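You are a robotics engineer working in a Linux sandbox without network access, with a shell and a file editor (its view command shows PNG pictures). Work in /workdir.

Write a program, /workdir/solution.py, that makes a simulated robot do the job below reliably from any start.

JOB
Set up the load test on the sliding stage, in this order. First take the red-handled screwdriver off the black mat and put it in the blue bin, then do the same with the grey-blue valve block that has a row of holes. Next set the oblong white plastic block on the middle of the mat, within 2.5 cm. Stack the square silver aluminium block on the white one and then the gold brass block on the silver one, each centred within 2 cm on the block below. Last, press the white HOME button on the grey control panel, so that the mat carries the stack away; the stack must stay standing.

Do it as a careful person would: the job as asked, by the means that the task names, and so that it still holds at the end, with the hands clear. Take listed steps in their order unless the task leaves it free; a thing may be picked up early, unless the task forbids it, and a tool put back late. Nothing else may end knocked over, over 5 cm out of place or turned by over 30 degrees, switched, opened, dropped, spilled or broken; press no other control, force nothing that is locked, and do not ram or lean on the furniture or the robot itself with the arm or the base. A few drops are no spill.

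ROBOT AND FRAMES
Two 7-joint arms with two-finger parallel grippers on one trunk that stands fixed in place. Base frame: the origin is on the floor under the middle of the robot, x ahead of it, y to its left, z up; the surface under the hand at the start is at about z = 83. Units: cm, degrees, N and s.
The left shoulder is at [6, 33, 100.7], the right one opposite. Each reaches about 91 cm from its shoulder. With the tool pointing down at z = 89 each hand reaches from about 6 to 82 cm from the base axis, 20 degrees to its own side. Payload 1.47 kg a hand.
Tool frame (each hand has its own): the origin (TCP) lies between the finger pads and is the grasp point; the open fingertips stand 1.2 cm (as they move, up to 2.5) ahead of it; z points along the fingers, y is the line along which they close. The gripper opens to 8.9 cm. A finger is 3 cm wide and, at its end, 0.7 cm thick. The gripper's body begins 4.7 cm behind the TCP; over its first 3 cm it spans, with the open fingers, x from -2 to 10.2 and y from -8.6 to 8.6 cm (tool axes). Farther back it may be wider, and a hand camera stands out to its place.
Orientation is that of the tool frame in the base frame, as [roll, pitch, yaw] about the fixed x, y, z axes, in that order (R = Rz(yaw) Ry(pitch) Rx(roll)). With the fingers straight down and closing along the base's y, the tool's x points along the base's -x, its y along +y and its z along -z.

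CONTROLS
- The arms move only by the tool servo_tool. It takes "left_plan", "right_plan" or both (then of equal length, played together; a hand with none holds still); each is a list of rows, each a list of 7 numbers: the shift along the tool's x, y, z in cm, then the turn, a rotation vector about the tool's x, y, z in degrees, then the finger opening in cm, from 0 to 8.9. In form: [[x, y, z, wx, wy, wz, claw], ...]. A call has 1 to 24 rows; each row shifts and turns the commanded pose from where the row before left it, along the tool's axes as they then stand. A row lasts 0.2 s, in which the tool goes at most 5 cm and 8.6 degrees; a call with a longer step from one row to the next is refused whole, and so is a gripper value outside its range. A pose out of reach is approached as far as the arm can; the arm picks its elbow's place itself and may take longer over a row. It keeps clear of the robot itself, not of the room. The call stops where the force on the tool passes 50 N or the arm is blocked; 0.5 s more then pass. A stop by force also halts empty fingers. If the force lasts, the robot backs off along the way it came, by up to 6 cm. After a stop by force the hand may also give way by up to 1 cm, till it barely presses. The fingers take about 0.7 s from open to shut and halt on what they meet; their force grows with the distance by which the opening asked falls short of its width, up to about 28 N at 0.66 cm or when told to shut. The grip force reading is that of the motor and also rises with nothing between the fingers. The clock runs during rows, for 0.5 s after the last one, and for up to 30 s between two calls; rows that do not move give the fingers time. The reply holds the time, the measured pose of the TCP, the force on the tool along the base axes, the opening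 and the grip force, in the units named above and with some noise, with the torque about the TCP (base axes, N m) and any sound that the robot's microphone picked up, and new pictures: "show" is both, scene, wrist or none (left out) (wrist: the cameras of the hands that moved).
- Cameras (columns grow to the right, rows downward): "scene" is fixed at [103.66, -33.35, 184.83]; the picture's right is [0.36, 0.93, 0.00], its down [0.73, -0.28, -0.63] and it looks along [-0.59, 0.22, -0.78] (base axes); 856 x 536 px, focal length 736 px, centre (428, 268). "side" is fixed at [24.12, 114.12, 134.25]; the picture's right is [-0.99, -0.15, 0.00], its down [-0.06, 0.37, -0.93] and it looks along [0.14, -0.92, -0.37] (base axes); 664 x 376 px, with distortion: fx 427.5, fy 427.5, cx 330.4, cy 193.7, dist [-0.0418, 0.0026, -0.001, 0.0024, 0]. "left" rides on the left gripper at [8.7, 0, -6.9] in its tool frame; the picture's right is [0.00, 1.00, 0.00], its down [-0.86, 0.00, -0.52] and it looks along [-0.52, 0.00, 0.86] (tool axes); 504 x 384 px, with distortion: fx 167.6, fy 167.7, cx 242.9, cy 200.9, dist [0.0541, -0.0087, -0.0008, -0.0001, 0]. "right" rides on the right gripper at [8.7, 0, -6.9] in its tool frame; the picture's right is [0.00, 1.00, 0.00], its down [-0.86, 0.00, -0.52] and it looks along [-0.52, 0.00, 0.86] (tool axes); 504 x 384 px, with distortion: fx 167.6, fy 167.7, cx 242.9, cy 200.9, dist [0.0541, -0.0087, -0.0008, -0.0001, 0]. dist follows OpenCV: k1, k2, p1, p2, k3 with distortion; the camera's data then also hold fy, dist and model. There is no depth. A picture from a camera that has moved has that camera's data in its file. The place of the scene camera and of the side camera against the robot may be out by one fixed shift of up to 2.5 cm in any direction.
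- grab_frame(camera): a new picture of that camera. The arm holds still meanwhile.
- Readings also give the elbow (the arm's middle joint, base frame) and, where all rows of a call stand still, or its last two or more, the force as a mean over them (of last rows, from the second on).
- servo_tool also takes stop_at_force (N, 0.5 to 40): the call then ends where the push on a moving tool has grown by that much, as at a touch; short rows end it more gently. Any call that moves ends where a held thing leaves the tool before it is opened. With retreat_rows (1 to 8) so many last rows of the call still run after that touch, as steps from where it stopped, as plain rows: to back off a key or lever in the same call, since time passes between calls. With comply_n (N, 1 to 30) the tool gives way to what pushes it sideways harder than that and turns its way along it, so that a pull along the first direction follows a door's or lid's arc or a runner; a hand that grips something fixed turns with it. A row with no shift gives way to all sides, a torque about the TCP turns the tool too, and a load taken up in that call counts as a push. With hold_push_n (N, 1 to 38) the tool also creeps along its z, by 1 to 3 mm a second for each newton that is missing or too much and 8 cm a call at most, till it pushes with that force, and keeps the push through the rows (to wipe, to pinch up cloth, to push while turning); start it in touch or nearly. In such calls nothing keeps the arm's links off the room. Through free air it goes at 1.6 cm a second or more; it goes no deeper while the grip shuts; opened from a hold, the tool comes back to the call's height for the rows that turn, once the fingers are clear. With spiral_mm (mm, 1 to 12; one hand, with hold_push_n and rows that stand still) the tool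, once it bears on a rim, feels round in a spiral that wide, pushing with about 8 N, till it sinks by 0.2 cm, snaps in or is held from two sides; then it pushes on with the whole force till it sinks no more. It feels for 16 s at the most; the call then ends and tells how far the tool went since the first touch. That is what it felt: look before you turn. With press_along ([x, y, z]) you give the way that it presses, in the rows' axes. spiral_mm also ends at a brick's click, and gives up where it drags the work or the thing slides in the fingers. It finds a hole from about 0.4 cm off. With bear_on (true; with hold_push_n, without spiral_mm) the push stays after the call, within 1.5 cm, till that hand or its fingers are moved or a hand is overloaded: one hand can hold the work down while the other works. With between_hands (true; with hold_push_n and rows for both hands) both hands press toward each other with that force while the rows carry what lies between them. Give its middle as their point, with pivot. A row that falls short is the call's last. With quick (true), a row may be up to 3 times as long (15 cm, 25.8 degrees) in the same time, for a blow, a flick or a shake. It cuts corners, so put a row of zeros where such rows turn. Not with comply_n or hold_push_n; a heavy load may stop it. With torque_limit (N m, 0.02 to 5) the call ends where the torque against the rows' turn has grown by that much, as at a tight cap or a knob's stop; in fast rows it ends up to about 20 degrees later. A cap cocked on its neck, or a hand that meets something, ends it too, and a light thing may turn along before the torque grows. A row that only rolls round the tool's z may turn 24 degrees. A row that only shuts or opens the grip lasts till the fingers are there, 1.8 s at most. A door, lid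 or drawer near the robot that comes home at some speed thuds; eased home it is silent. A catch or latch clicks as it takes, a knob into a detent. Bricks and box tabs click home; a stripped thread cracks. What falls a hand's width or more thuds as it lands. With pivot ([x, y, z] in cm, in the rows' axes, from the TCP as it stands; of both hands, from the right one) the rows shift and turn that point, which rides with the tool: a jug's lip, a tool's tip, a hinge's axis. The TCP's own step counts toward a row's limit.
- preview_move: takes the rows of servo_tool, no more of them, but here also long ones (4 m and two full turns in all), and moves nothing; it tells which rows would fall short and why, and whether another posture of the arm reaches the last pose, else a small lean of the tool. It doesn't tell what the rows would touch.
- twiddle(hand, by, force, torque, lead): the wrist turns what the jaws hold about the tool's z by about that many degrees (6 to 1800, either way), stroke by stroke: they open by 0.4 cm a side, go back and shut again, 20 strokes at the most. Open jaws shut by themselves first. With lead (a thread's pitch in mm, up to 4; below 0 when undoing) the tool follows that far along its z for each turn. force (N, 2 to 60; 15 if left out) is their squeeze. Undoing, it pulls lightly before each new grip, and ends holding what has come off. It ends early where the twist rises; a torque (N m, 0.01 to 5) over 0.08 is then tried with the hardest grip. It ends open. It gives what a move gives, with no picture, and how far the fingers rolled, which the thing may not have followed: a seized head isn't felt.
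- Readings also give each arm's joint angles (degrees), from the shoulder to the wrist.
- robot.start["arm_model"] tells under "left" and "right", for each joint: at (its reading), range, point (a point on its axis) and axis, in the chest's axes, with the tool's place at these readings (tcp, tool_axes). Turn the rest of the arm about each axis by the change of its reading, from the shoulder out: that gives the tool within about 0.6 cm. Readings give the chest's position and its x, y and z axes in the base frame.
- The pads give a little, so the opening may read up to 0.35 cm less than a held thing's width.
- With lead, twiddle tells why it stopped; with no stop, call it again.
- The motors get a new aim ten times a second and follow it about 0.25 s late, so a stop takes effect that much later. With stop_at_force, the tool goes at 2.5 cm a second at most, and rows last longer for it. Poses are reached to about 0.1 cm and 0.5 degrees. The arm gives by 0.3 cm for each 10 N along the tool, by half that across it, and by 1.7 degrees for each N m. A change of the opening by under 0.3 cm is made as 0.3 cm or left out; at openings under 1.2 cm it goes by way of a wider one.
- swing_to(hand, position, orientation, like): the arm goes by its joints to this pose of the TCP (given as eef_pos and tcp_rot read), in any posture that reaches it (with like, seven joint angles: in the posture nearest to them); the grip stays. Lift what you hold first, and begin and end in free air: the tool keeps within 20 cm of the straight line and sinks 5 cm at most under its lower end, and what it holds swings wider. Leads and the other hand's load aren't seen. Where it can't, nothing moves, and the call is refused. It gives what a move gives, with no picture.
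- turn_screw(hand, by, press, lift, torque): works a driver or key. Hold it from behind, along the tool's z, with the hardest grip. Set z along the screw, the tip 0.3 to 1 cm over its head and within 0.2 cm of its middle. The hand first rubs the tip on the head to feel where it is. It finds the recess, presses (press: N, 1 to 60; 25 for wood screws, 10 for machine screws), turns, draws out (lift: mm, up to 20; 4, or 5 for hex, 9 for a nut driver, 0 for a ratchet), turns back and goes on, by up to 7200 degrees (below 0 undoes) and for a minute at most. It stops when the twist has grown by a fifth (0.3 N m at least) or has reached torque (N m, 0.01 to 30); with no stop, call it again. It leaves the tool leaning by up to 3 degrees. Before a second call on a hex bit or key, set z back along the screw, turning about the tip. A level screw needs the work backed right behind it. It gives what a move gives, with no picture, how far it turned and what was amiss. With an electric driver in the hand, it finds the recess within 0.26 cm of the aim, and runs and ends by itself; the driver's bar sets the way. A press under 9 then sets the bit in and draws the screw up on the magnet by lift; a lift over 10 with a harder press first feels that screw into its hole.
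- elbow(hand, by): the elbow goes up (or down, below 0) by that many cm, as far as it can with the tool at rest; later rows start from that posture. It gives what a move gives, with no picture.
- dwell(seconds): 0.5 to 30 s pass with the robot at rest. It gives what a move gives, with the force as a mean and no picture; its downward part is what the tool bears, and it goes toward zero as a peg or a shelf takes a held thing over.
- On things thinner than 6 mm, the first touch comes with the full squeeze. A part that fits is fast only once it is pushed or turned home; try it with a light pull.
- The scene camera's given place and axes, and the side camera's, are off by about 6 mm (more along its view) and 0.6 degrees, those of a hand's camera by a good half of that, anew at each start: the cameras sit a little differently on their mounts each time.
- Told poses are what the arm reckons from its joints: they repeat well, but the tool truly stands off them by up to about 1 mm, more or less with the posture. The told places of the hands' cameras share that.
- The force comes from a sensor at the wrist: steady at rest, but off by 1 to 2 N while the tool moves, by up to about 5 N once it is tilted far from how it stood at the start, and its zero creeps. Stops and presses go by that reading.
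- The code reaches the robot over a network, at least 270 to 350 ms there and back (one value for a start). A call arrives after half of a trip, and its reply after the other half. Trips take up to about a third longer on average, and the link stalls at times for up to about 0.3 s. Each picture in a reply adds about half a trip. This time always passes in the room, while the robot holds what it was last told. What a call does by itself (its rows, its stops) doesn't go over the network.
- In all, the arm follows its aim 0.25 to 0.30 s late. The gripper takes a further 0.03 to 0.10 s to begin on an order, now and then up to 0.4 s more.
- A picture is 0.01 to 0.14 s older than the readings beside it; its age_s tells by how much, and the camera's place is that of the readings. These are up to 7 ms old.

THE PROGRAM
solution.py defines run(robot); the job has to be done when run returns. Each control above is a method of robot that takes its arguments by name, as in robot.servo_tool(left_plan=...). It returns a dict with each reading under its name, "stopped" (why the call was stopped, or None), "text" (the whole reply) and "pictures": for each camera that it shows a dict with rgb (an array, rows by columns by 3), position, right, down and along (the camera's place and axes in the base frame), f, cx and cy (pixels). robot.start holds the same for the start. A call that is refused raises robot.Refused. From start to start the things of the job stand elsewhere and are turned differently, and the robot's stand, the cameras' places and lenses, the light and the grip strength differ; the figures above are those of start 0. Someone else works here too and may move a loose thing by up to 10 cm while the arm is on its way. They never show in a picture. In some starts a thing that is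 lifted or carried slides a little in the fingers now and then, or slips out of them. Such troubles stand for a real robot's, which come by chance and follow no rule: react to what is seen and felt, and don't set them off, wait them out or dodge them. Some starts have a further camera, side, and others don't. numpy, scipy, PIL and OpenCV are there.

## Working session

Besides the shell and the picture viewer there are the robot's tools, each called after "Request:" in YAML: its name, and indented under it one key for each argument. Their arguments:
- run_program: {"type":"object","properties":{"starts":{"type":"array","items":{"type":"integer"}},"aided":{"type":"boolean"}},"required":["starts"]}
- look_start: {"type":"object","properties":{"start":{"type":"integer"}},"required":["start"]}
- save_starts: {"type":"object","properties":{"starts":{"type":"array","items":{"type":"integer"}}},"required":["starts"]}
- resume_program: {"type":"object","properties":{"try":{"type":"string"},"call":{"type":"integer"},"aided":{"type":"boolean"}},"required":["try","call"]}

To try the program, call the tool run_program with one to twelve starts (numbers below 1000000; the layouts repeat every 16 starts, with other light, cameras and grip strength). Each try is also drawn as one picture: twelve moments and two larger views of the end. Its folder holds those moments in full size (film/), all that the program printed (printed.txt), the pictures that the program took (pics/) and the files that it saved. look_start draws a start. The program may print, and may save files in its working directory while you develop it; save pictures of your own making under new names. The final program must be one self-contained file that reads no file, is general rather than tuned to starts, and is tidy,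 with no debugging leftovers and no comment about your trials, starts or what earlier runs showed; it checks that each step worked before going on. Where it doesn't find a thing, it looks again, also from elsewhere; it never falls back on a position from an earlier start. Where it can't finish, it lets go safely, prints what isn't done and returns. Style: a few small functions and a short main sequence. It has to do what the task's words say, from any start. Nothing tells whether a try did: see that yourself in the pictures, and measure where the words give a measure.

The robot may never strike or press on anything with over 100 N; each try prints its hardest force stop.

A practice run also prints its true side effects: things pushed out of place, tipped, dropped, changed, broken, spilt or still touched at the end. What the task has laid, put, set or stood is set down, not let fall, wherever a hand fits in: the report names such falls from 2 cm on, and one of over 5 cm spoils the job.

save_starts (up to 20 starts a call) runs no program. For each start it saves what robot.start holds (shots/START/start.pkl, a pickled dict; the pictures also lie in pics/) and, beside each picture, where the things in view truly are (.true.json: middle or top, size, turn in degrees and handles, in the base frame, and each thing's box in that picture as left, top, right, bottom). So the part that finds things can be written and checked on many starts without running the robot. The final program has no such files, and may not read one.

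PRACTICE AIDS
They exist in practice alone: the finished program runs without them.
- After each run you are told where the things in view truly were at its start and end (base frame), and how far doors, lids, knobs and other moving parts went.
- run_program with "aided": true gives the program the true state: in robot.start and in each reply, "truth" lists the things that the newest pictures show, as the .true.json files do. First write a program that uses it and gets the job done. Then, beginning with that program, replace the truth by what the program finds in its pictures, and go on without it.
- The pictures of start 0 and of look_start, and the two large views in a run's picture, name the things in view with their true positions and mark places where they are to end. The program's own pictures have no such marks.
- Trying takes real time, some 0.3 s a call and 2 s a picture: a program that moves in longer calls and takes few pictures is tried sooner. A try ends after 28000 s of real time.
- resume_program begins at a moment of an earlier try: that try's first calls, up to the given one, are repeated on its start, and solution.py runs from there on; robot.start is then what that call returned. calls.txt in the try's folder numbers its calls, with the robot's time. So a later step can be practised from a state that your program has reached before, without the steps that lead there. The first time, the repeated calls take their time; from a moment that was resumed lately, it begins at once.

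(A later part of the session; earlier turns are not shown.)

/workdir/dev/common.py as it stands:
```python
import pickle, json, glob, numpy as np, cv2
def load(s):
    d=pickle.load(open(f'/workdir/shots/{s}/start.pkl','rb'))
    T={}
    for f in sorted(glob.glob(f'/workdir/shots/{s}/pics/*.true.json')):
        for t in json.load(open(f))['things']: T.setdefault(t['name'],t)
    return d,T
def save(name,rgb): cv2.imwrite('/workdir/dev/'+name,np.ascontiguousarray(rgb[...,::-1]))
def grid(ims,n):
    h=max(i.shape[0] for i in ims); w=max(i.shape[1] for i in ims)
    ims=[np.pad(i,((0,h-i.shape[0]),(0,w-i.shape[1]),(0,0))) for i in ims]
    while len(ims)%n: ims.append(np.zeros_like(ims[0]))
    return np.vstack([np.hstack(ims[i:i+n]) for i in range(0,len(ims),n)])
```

View /workdir/dev/sc0.png

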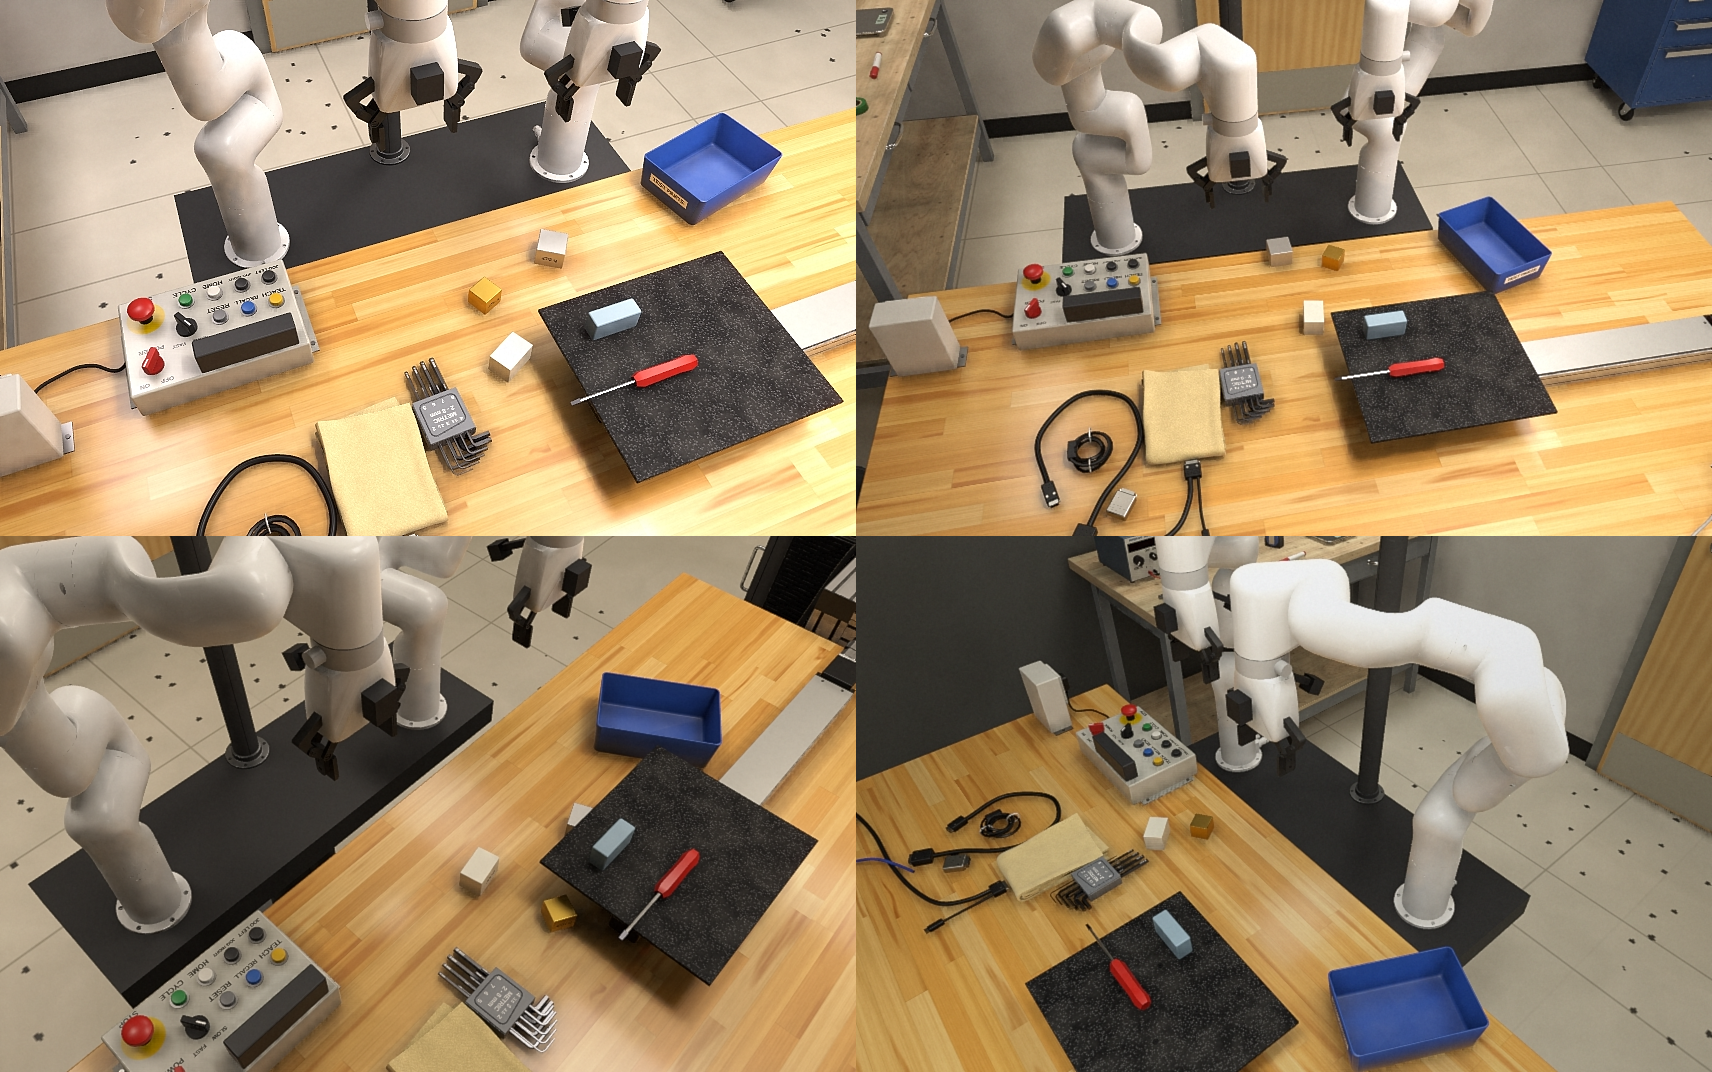

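View /workdir/dev/sc1.png

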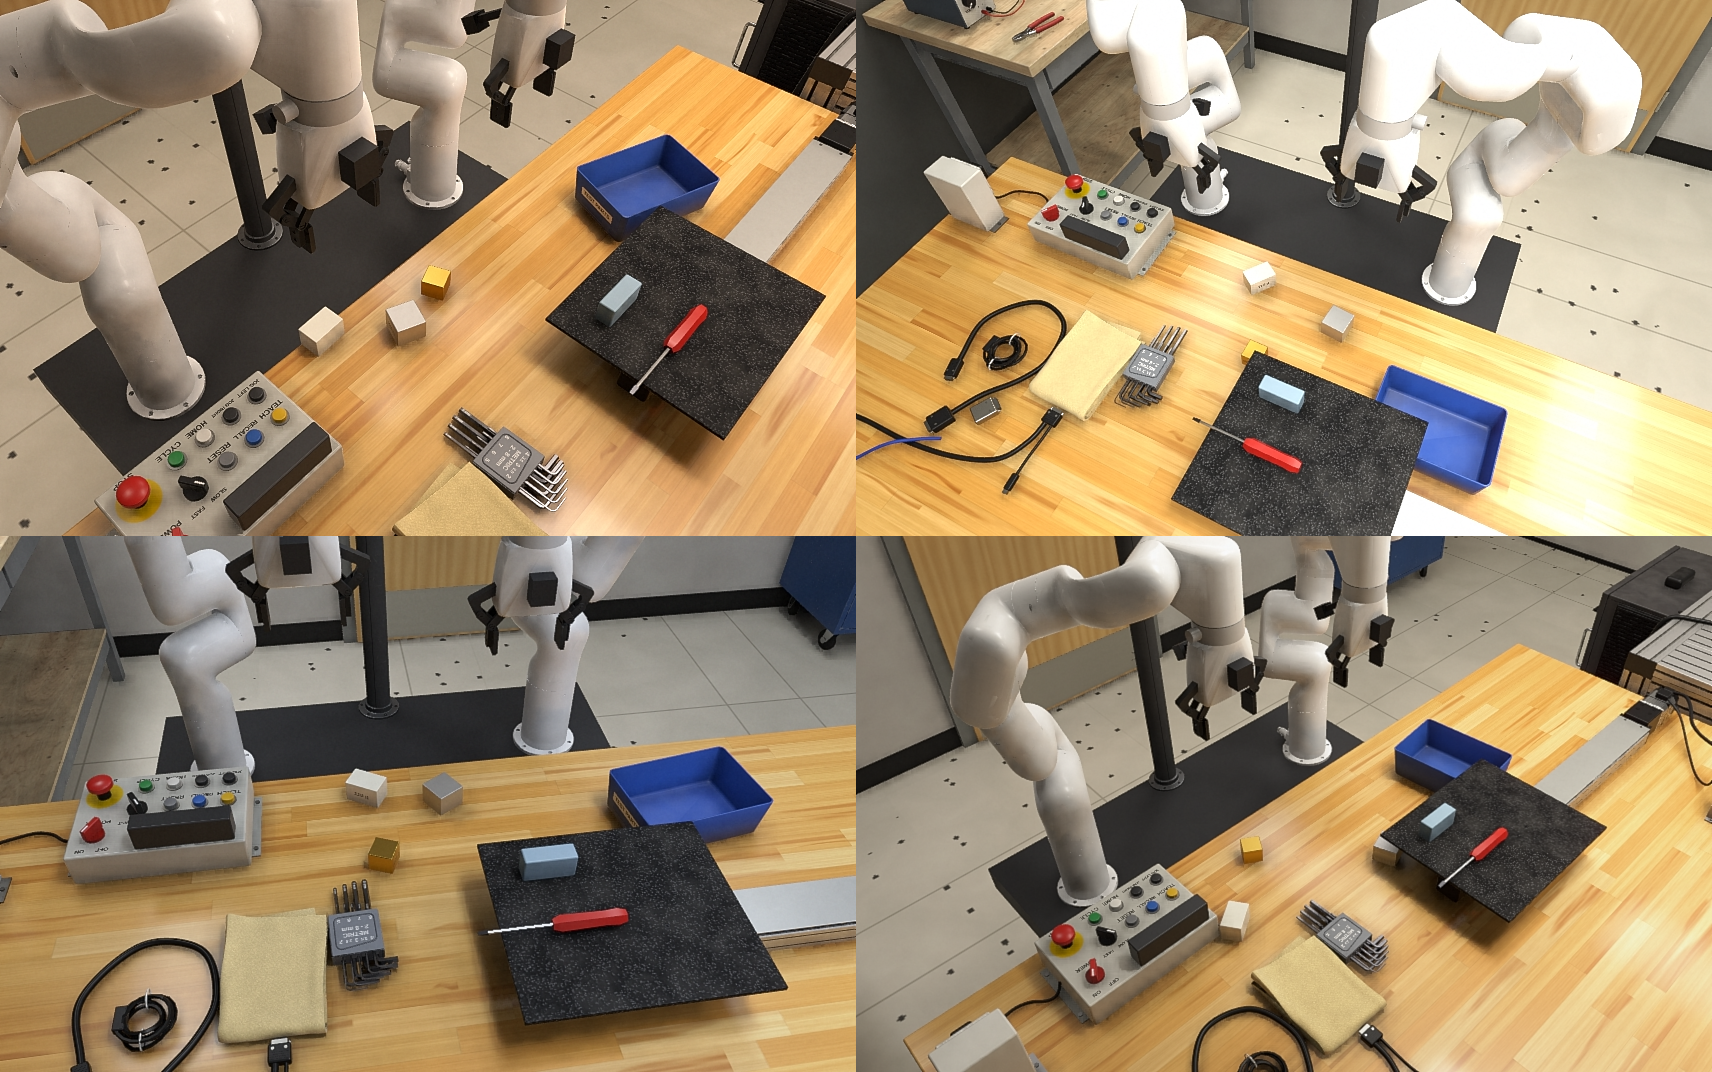

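View /workdir/dev/sc2.png

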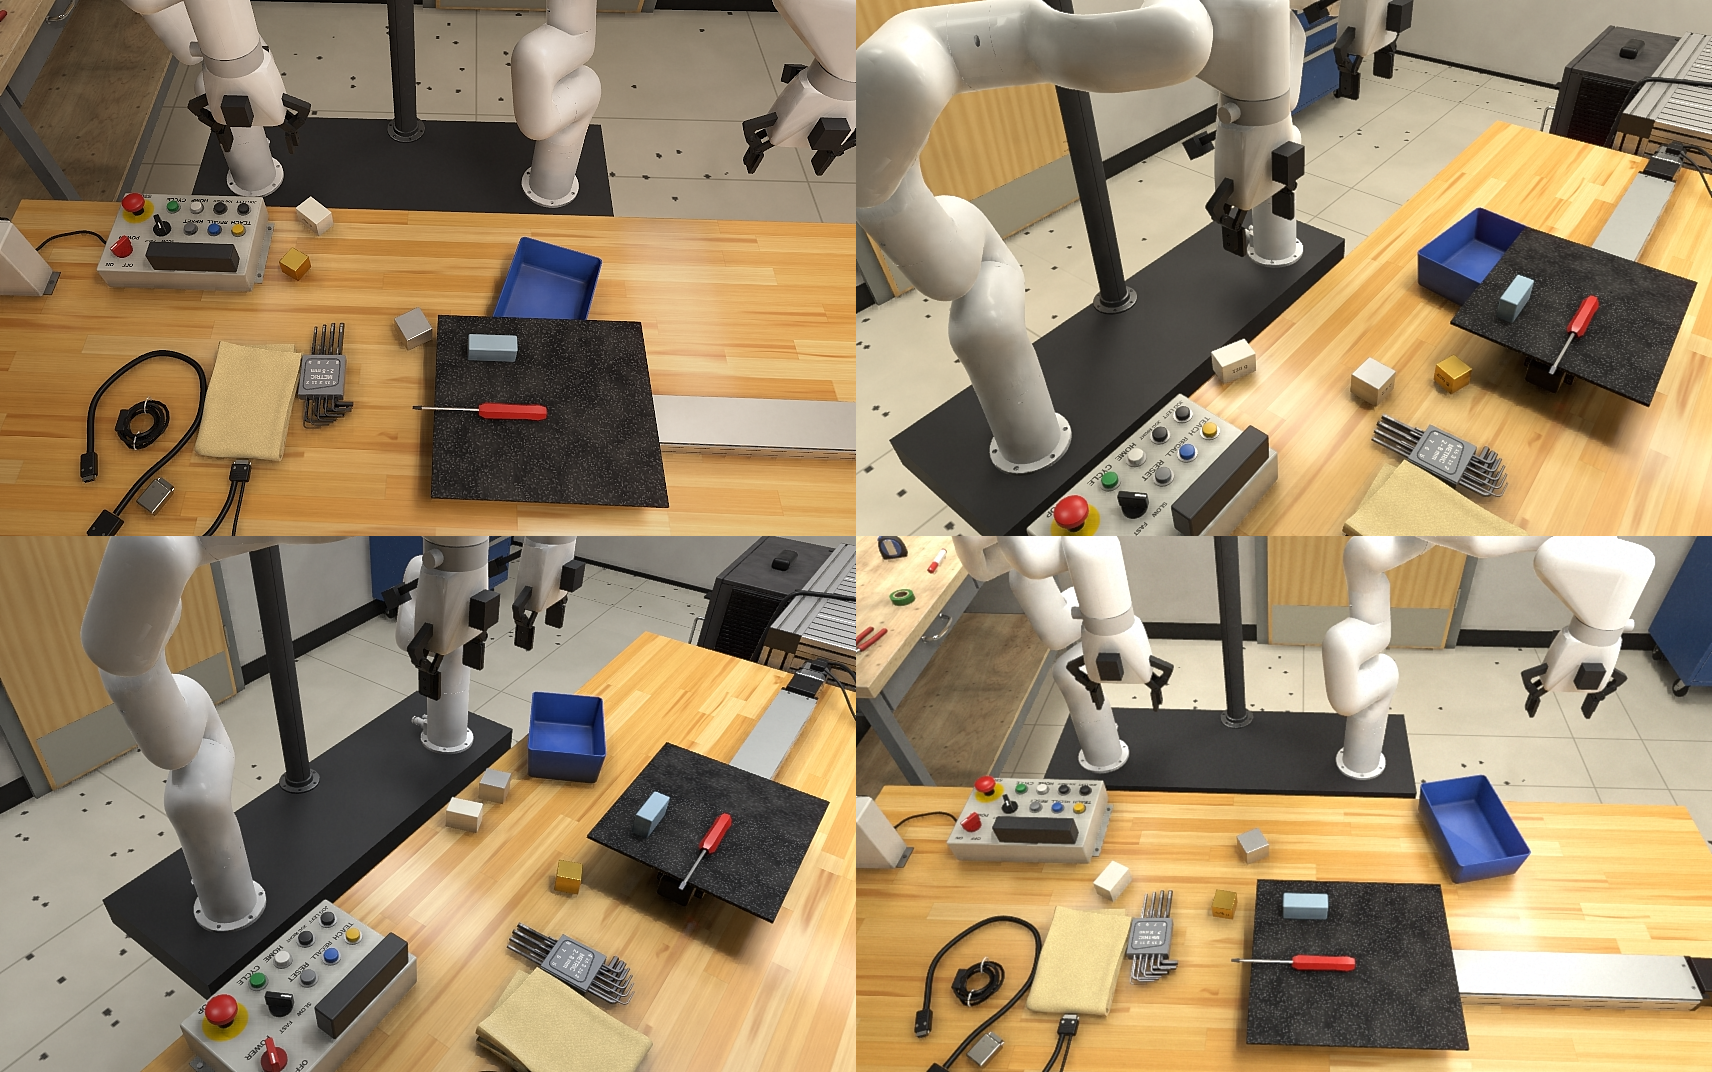

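View /workdir/dev/sc3.png

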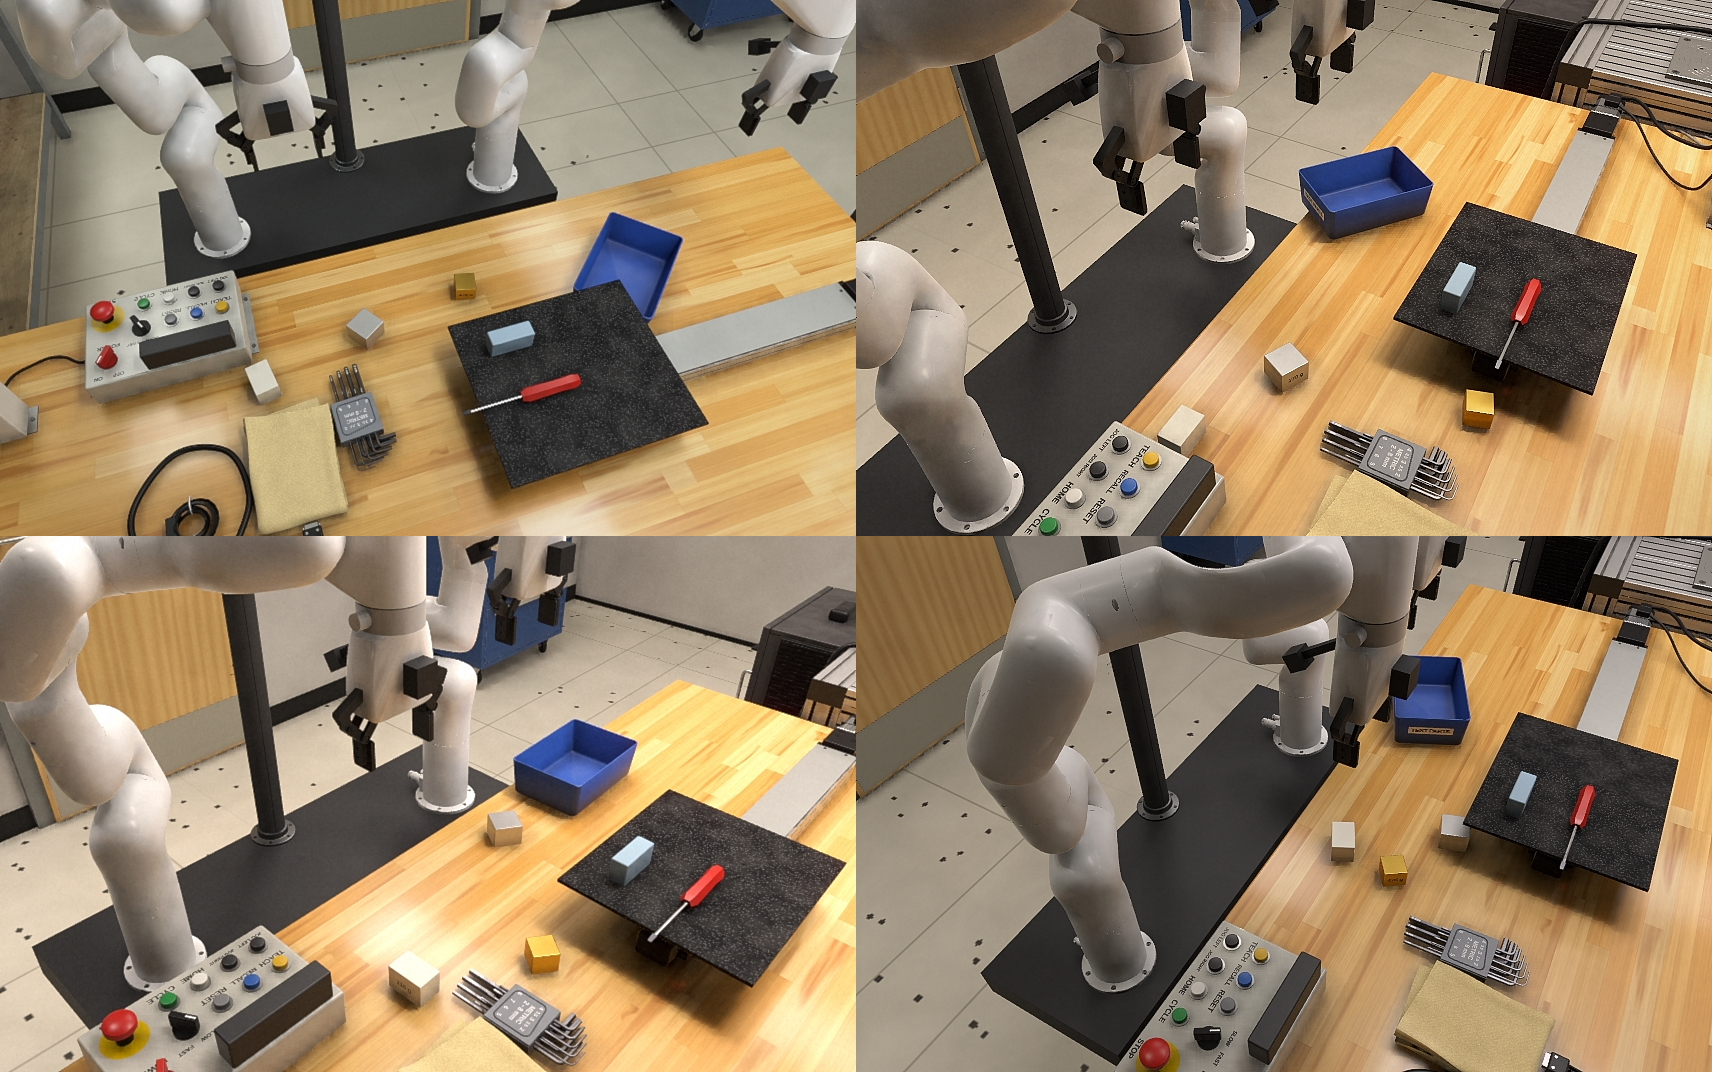

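```bash
cd /workdir/dev; python3 -c "
from common import *
save('w0.png',grid([load(s)[0]['pictures'][c]['rgb'] for s in [2,3,5,7,9,14] for c in ['right','left']],4))
save('sd.png',grid([load(s)[0]['pictures']['side']['rgb'] for s in [1,2,3,5,7,9]],2))
"
```

```text
(no output)
```

View /workdir/dev/w0.png

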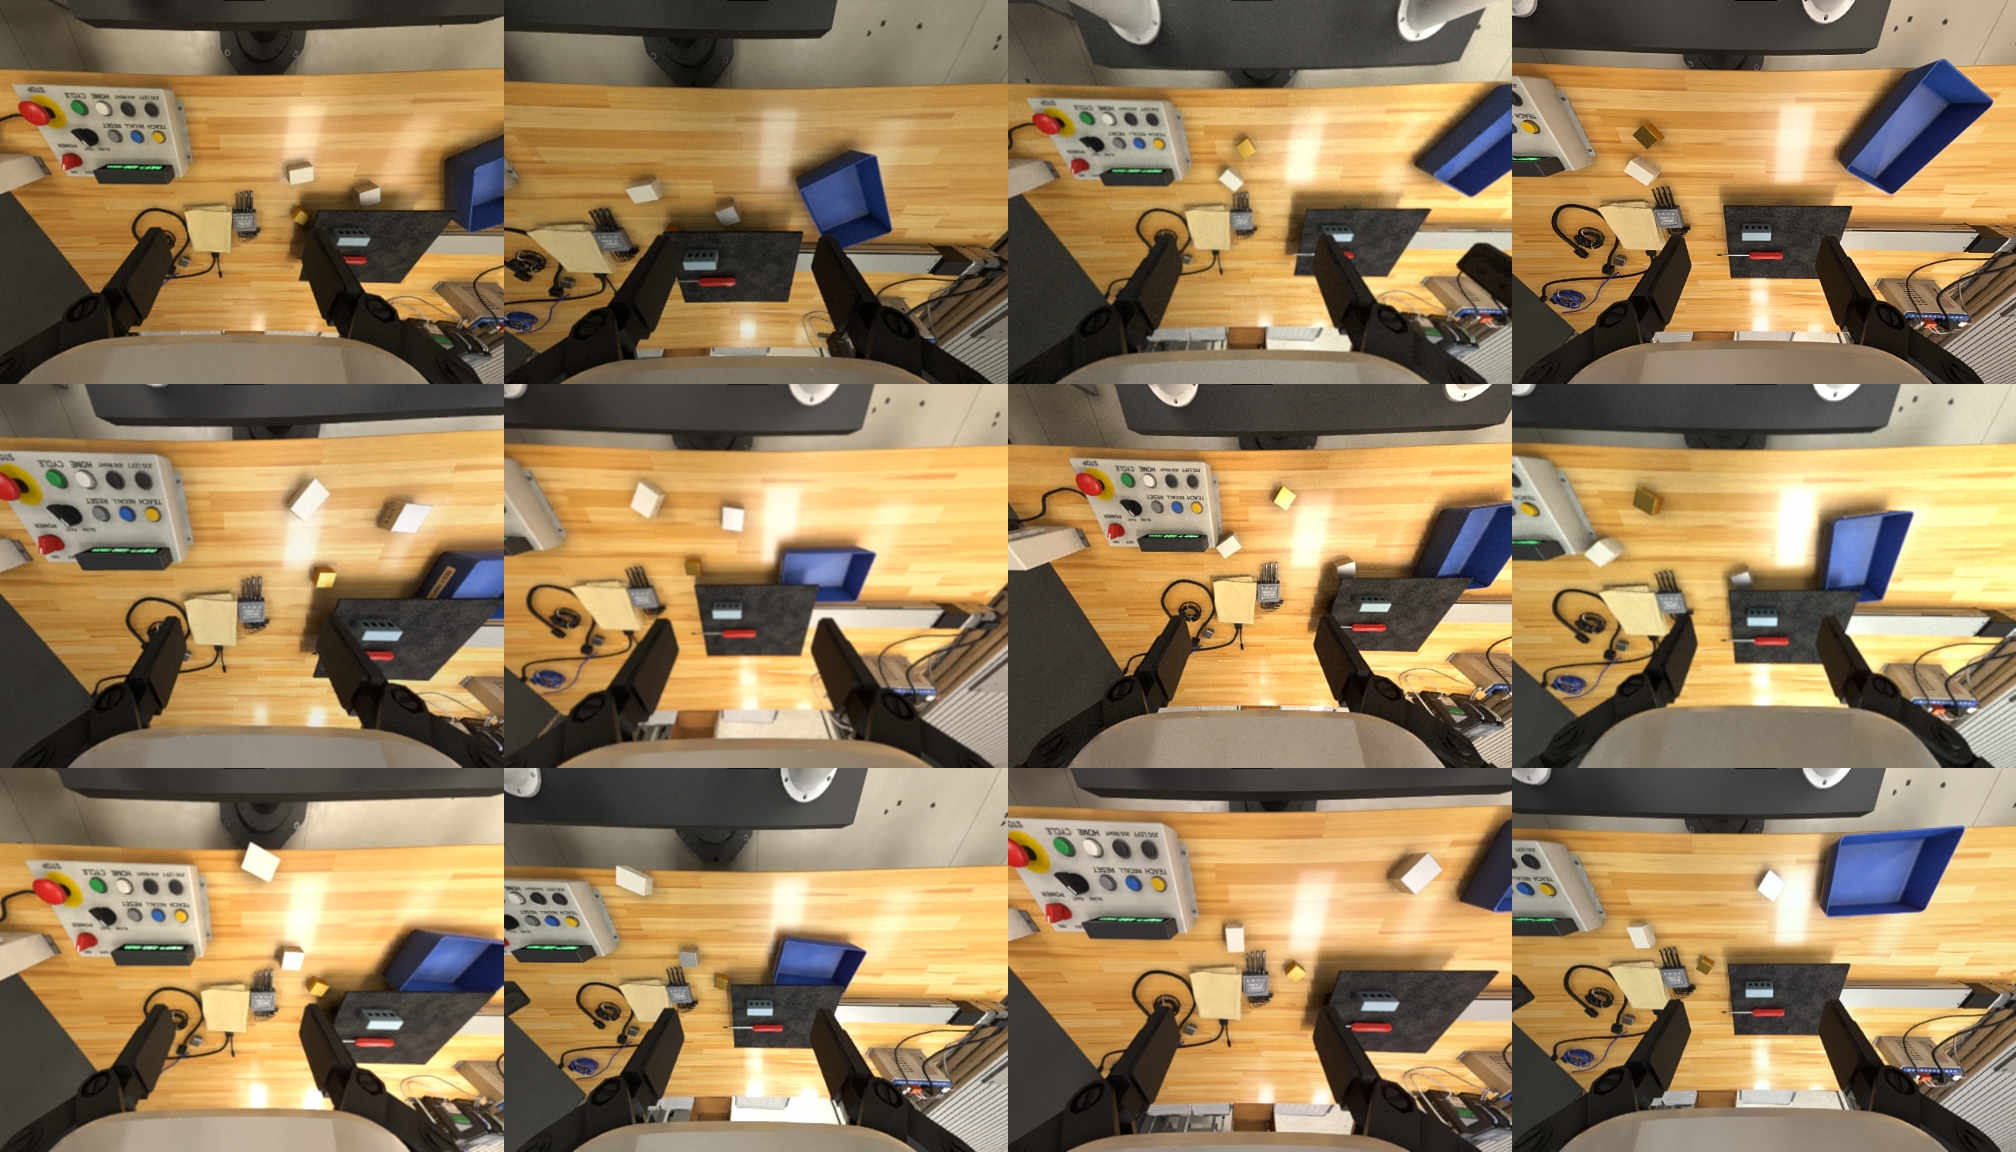

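View /workdir/dev/sd.png

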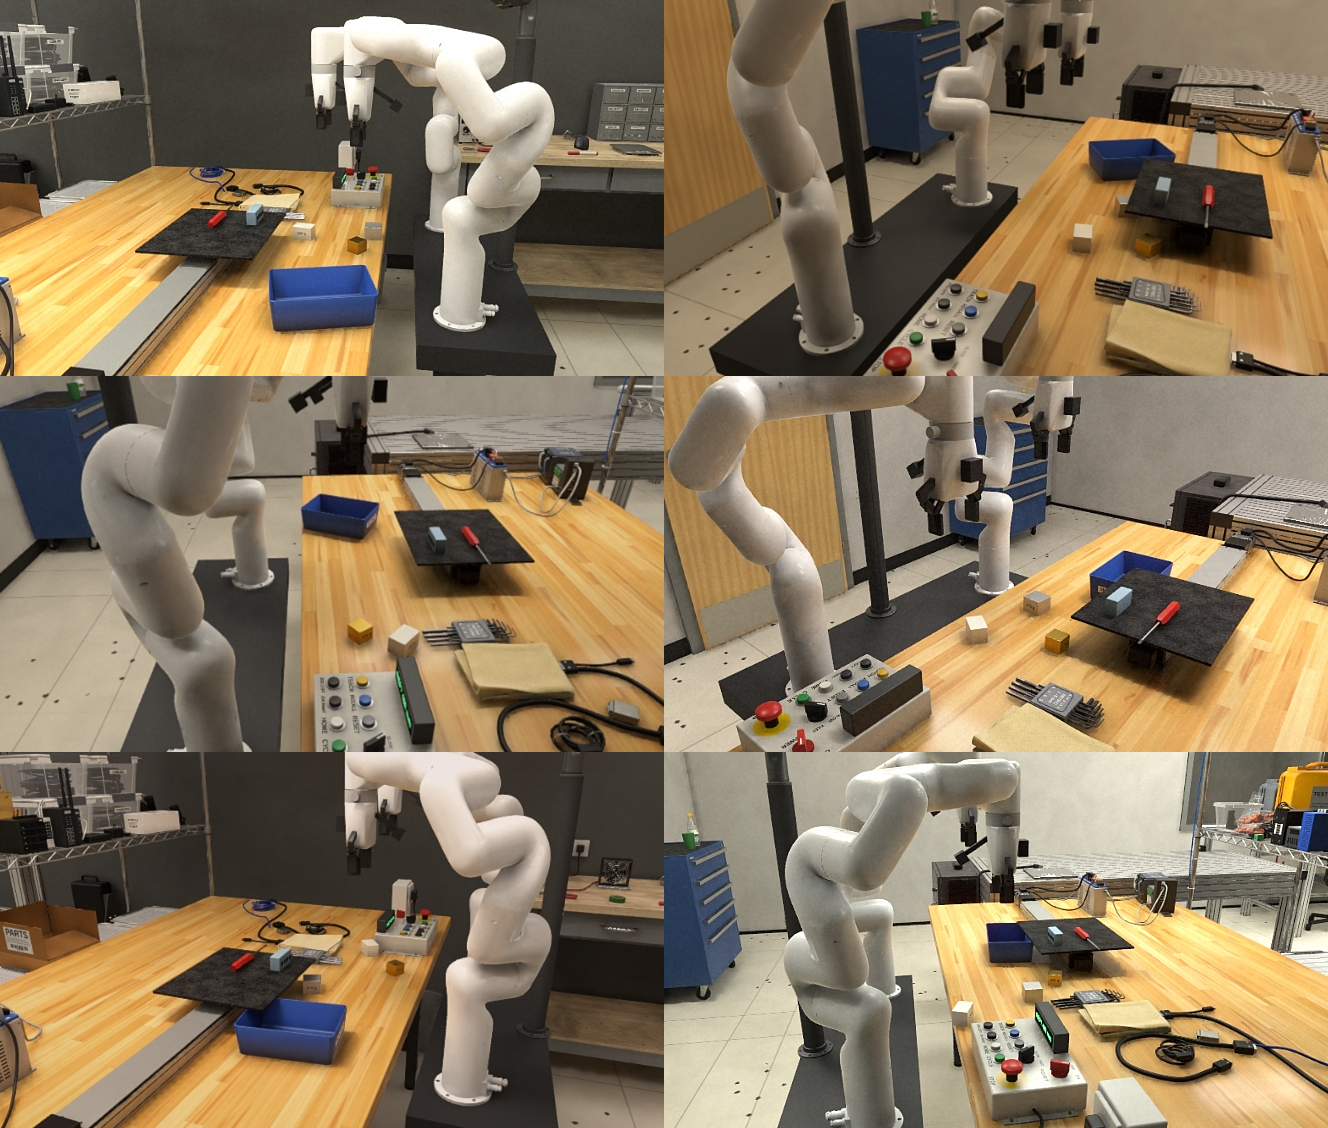

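```bash
cd /workdir/dev; grep -o '{"name": "aluminium[^}]*}' ../shots/3/pics/*.true.json;  grep -o '{"name": "linear[^}]*}' ../shots/12/pics/*.true.json; grep -oh '{"name": "\(speed\|emerg\)[^}]*}' ../shots/8/pics/*.true.json; python3 -c "
from common import *
d,T=load(3)
P=d['pictures']
z=lambda im,x0,y0,x1,y1,k: cv2.resize(im[y0:y1,x0:x1],None,fx=k,fy=k,interpolation=cv2.INTER_CUBIC)
save('z.png',grid([z(P['left']['rgb'],190,160,370,290,4),z(P['right']['rgb'],260,160,440,290,4),z(P['side']['rgb'],370,110,550,240,4),z(P['scene']['rgb'],270,310,450,440,4)],2))
"
```

```text
../shots/3/pics/000_left.true.json:{"name": "aluminium test block", "centre": [55.6, 27.5, 85.0], "size": [5.0, 5.0, 4.0], "yaw": -86.0, "tilt": 0, "foot_top_z": [83.0, 87.0], "box": [265, 201, 283, 206]}
../shots/3/pics/000_right.true.json:{"name": "aluminium test block", "centre": [55.6, 27.5, 85.0], "size": [5.0, 5.0, 4.0], "yaw": -86.0, "tilt": 0, "foot_top_z": [83.0, 87.0], "box": [335, 203, 356, 209]}
../shots/3/pics/000_scene.true.json:{"name": "aluminium test block", "centre": [55.6, 27.5, 85.0], "size": [5.0, 5.0, 4.0], "yaw": -86.0, "tilt": 0, "foot_top_z": [83.0, 87.0]}
../shots/3/pics/000_side.true.json:{"name": "aluminium test block", "centre": [55.6, 27.5, 85.0], "size": [5.0, 5.0, 4.0], "yaw": -86.0, "tilt": 0, "foot_top_z": [83.0, 87.0]}
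../shots/12/pics/000_left.true.json:{"name": "linear stage", "centre": [69.8, 51.4, 86.7], "size": [88.8, 8.0, 7.5], "yaw": -90.0, "tilt": 0, "foot_top_z": [83.0, 90.5], "box": [127, 211, 364, 246]}
../shots/12/pics/000_right.true.json:{"name": "linear stage", "centre": [69.8, 51.4, 86.7], "size": [88.8, 8.0, 7.5], "yaw": -90.0, "tilt": 0, "foot_top_z": [83.0, 90.5], "box": [305, 227, 512, 258]}
../shots/12/pics/000_scene.true.json:{"name": "linear stage", "centre": [69.8, 51.4, 86.7], "size": [88.8, 8.0, 7.5], "yaw": -90.0, "tilt": 0, "foot_top_z": [83.0, 90.5], "box": [655, 278, 856, 382]}
../shots/12/pics/000_side.true.json:{"name": "linear stage", "centre": [69.8, 51.4, 86.7], "size": [88.8, 8.0, 7.5], "yaw": -90.0, "tilt": 0, "foot_top_z": [83.0, 90.5], "box": [494, 128, 640, 288]}
{"name": "speed selector", "centre": [32.2, -42.2, 90.1], "handles": [[32.2, -42.2, 90.8]], "moves": "turns", "axis": [0.0, 0.0, -1.0], "pivot": [32.2, -42.2, 89.0], "now": 0.0, "shut_open": [0.0, 60.0]}
{"name": "emergency stop", "centre": [28.0, -48.0, 91.1], "handles": [[28.0, -48.0, 91.8]], "moves": "slides", "axis": [0.0, 0.0, -1.0], "now": 0.0, "shut_open": [0.0, 0.8]}
{"name": "speed selector", "centre": [32.2, -42.2, 90.1], "handles": [[32.2, -42.2, 90.8]], "moves": "turns", "axis": [0.0, 0.0, -1.0], "pivot": [32.2, -42.2, 89.0], "now": 0.0, "shut_open": [0.0, 60.0], "box": [84, 121, 116, 145]}
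{"name": "emergency stop", "centre": [28.0, -48.0, 91.1], "handles": [[28.0, -48.0, 91.8]], "moves": "slides", "axis": [0.0, 0.0, -1.0], "now": 0.0, "shut_open": [0.0, 0.8], "box": [22, 87, 66, 119]}
{"name": "speed selector", "centre": [32.2, -42.2, 90.1], "handles": [[32.2, -42.2, 90.8]], "moves": "turns", "axis": [0.0, 0.0, -1.0], "pivot": [32.2, -42.2, 89.0], "now": 0.0, "shut_open": [0.0, 60.0], "box": [153, 214, 172, 237]}
{"name": "emergency stop", "centre": [28.0, -48.0, 91.1], "handles": [[28.0, -48.0, 91.8]], "moves": "slides", "axis": [0.0, 0.0, -1.0], "now": 0.0, "shut_open": [0.0, 0.8], "box": [122, 193, 145, 216]}
{"name": "speed selector", "centre": [32.2, -42.2, 90.1], "handles": [[32.2, -42.2, 90.8]], "moves": "turns", "axis": [0.0, 0.0, -1.0], "pivot": [32.2, -42.2, 89.0], "now": 0.0, "shut_open": [0.0, 60.0], "box": [316, 332, 338, 358]}
{"name": "emergency stop", "centre": [28.0, -48.0, 91.1], "handles": [[28.0, -48.0, 91.8]], "moves": "slides", "axis": [0.0, 0.0, -1.0], "now": 0.0, "shut_open": [0.0, 0.8], "box": [288, 360, 316, 391]}
```

View /workdir/dev/z.png

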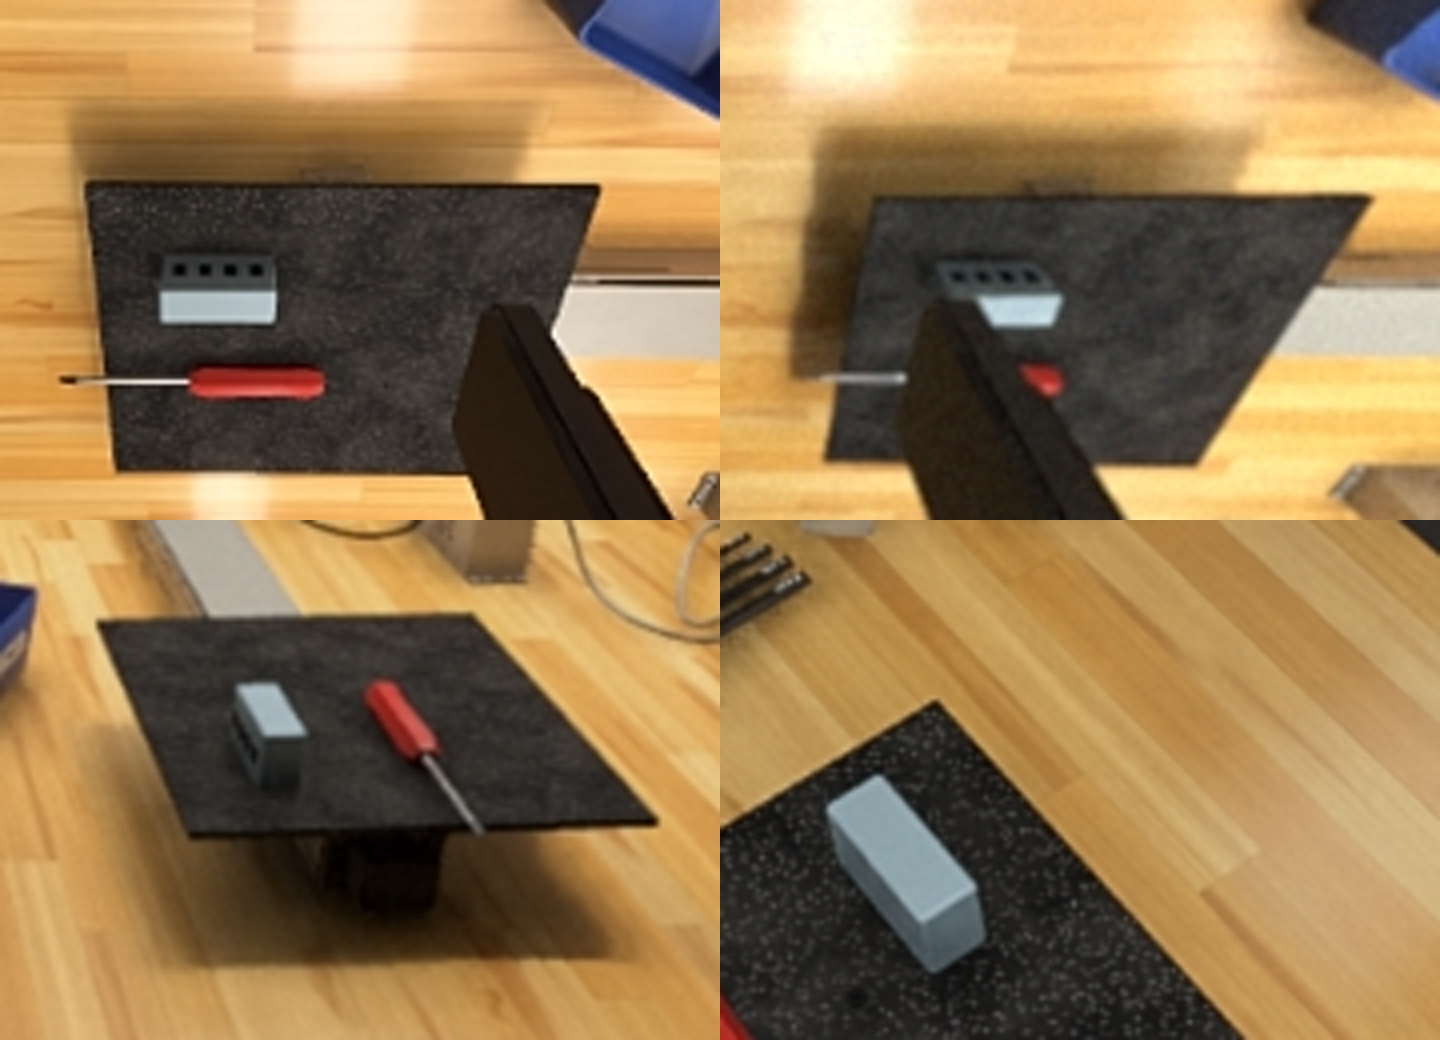

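Request:
save_starts:
  starts: [16,17,18,19,20,21,22,23,24,25,26,27,28,29,30,31,35,51,67,83]

```text
shots/16: start.pkl, pics/000_scene.true.json, pics/000_right.true.json, pics/000_left.true.json, pics/000_side.true.json
shots/17: start.pkl, pics/000_scene.true.json, pics/000_right.true.json, pics/000_left.true.json, pics/000_side.true.json
shots/18: start.pkl, pics/000_scene.true.json, pics/000_right.true.json, pics/000_left.true.json, pics/000_side.true.json
shots/19: start.pkl, pics/000_scene.true.json, pics/000_right.true.json, pics/000_left.true.json, pics/000_side.true.json
shots/20: start.pkl, pics/000_scene.true.json, pics/000_right.true.json, pics/000_left.true.json, pics/000_side.true.json
shots/21: start.pkl, pics/000_scene.true.json, pics/000_right.true.json, pics/000_left.true.json, pics/000_side.true.json
shots/22: start.pkl, pics/000_scene.true.json, pics/000_right.true.json, pics/000_left.true.json, pics/000_side.true.json
shots/23: start.pkl, pics/000_scene.true.json, pics/000_right.true.json, pics/000_left.true.json, pics/000_side.true.json
shots/24: start.pkl, pics/000_scene.true.json, pics/000_right.true.json, pics/000_left.true.json, pics/000_side.true.json
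shots/25: start.pkl, pics/000_scene.true.json, pics/000_right.true.json, pics/000_left.true.json, pics/000_side.true.json
shots/26: start.pkl, pics/000_scene.true.json, pics/000_right.true.json, pics/000_left.true.json, pics/000_side.true.json
shots/27: start.pkl, pics/000_scene.true.json, pics/000_right.true.json, pics/000_left.true.json, pics/000_side.true.json
shots/28: start.pkl, pics/000_scene.true.json, pics/000_right.true.json, pics/000_left.true.json, pics/000_side.true.json
shots/29: start.pkl, pics/000_scene.true.json, pics/000_right.true.json, pics/000_left.true.json, pics/000_side.true.json
shots/30: start.pkl, pics/000_scene.true.json, pics/000_right.true.json, pics/000_left.true.json, pics/000_side.true.json
shots/31: start.pkl, pics/000_scene.true.json, pics/000_right.true.json, pics/000_left.true.json, pics/000_side.true.json
shots/35: start.pkl, pics/000_scene.true.json, pics/000_right.true.json, pics/000_left.true.json, pics/000_side.true.json
shots/51: start.pkl, pics/000_scene.true.json, pics/000_right.true.json, pics/000_left.true.json, pics/000_side.true.json
shots/67: start.pkl, pics/000_scene.true.json, pics/000_right.true.json, pics/000_left.true.json, pics/000_side.true.json
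shots/83: start.pkl, pics/000_scene.true.json, pics/000_right.true.json, pics/000_left.true.json, pics/000_side.true.json
```

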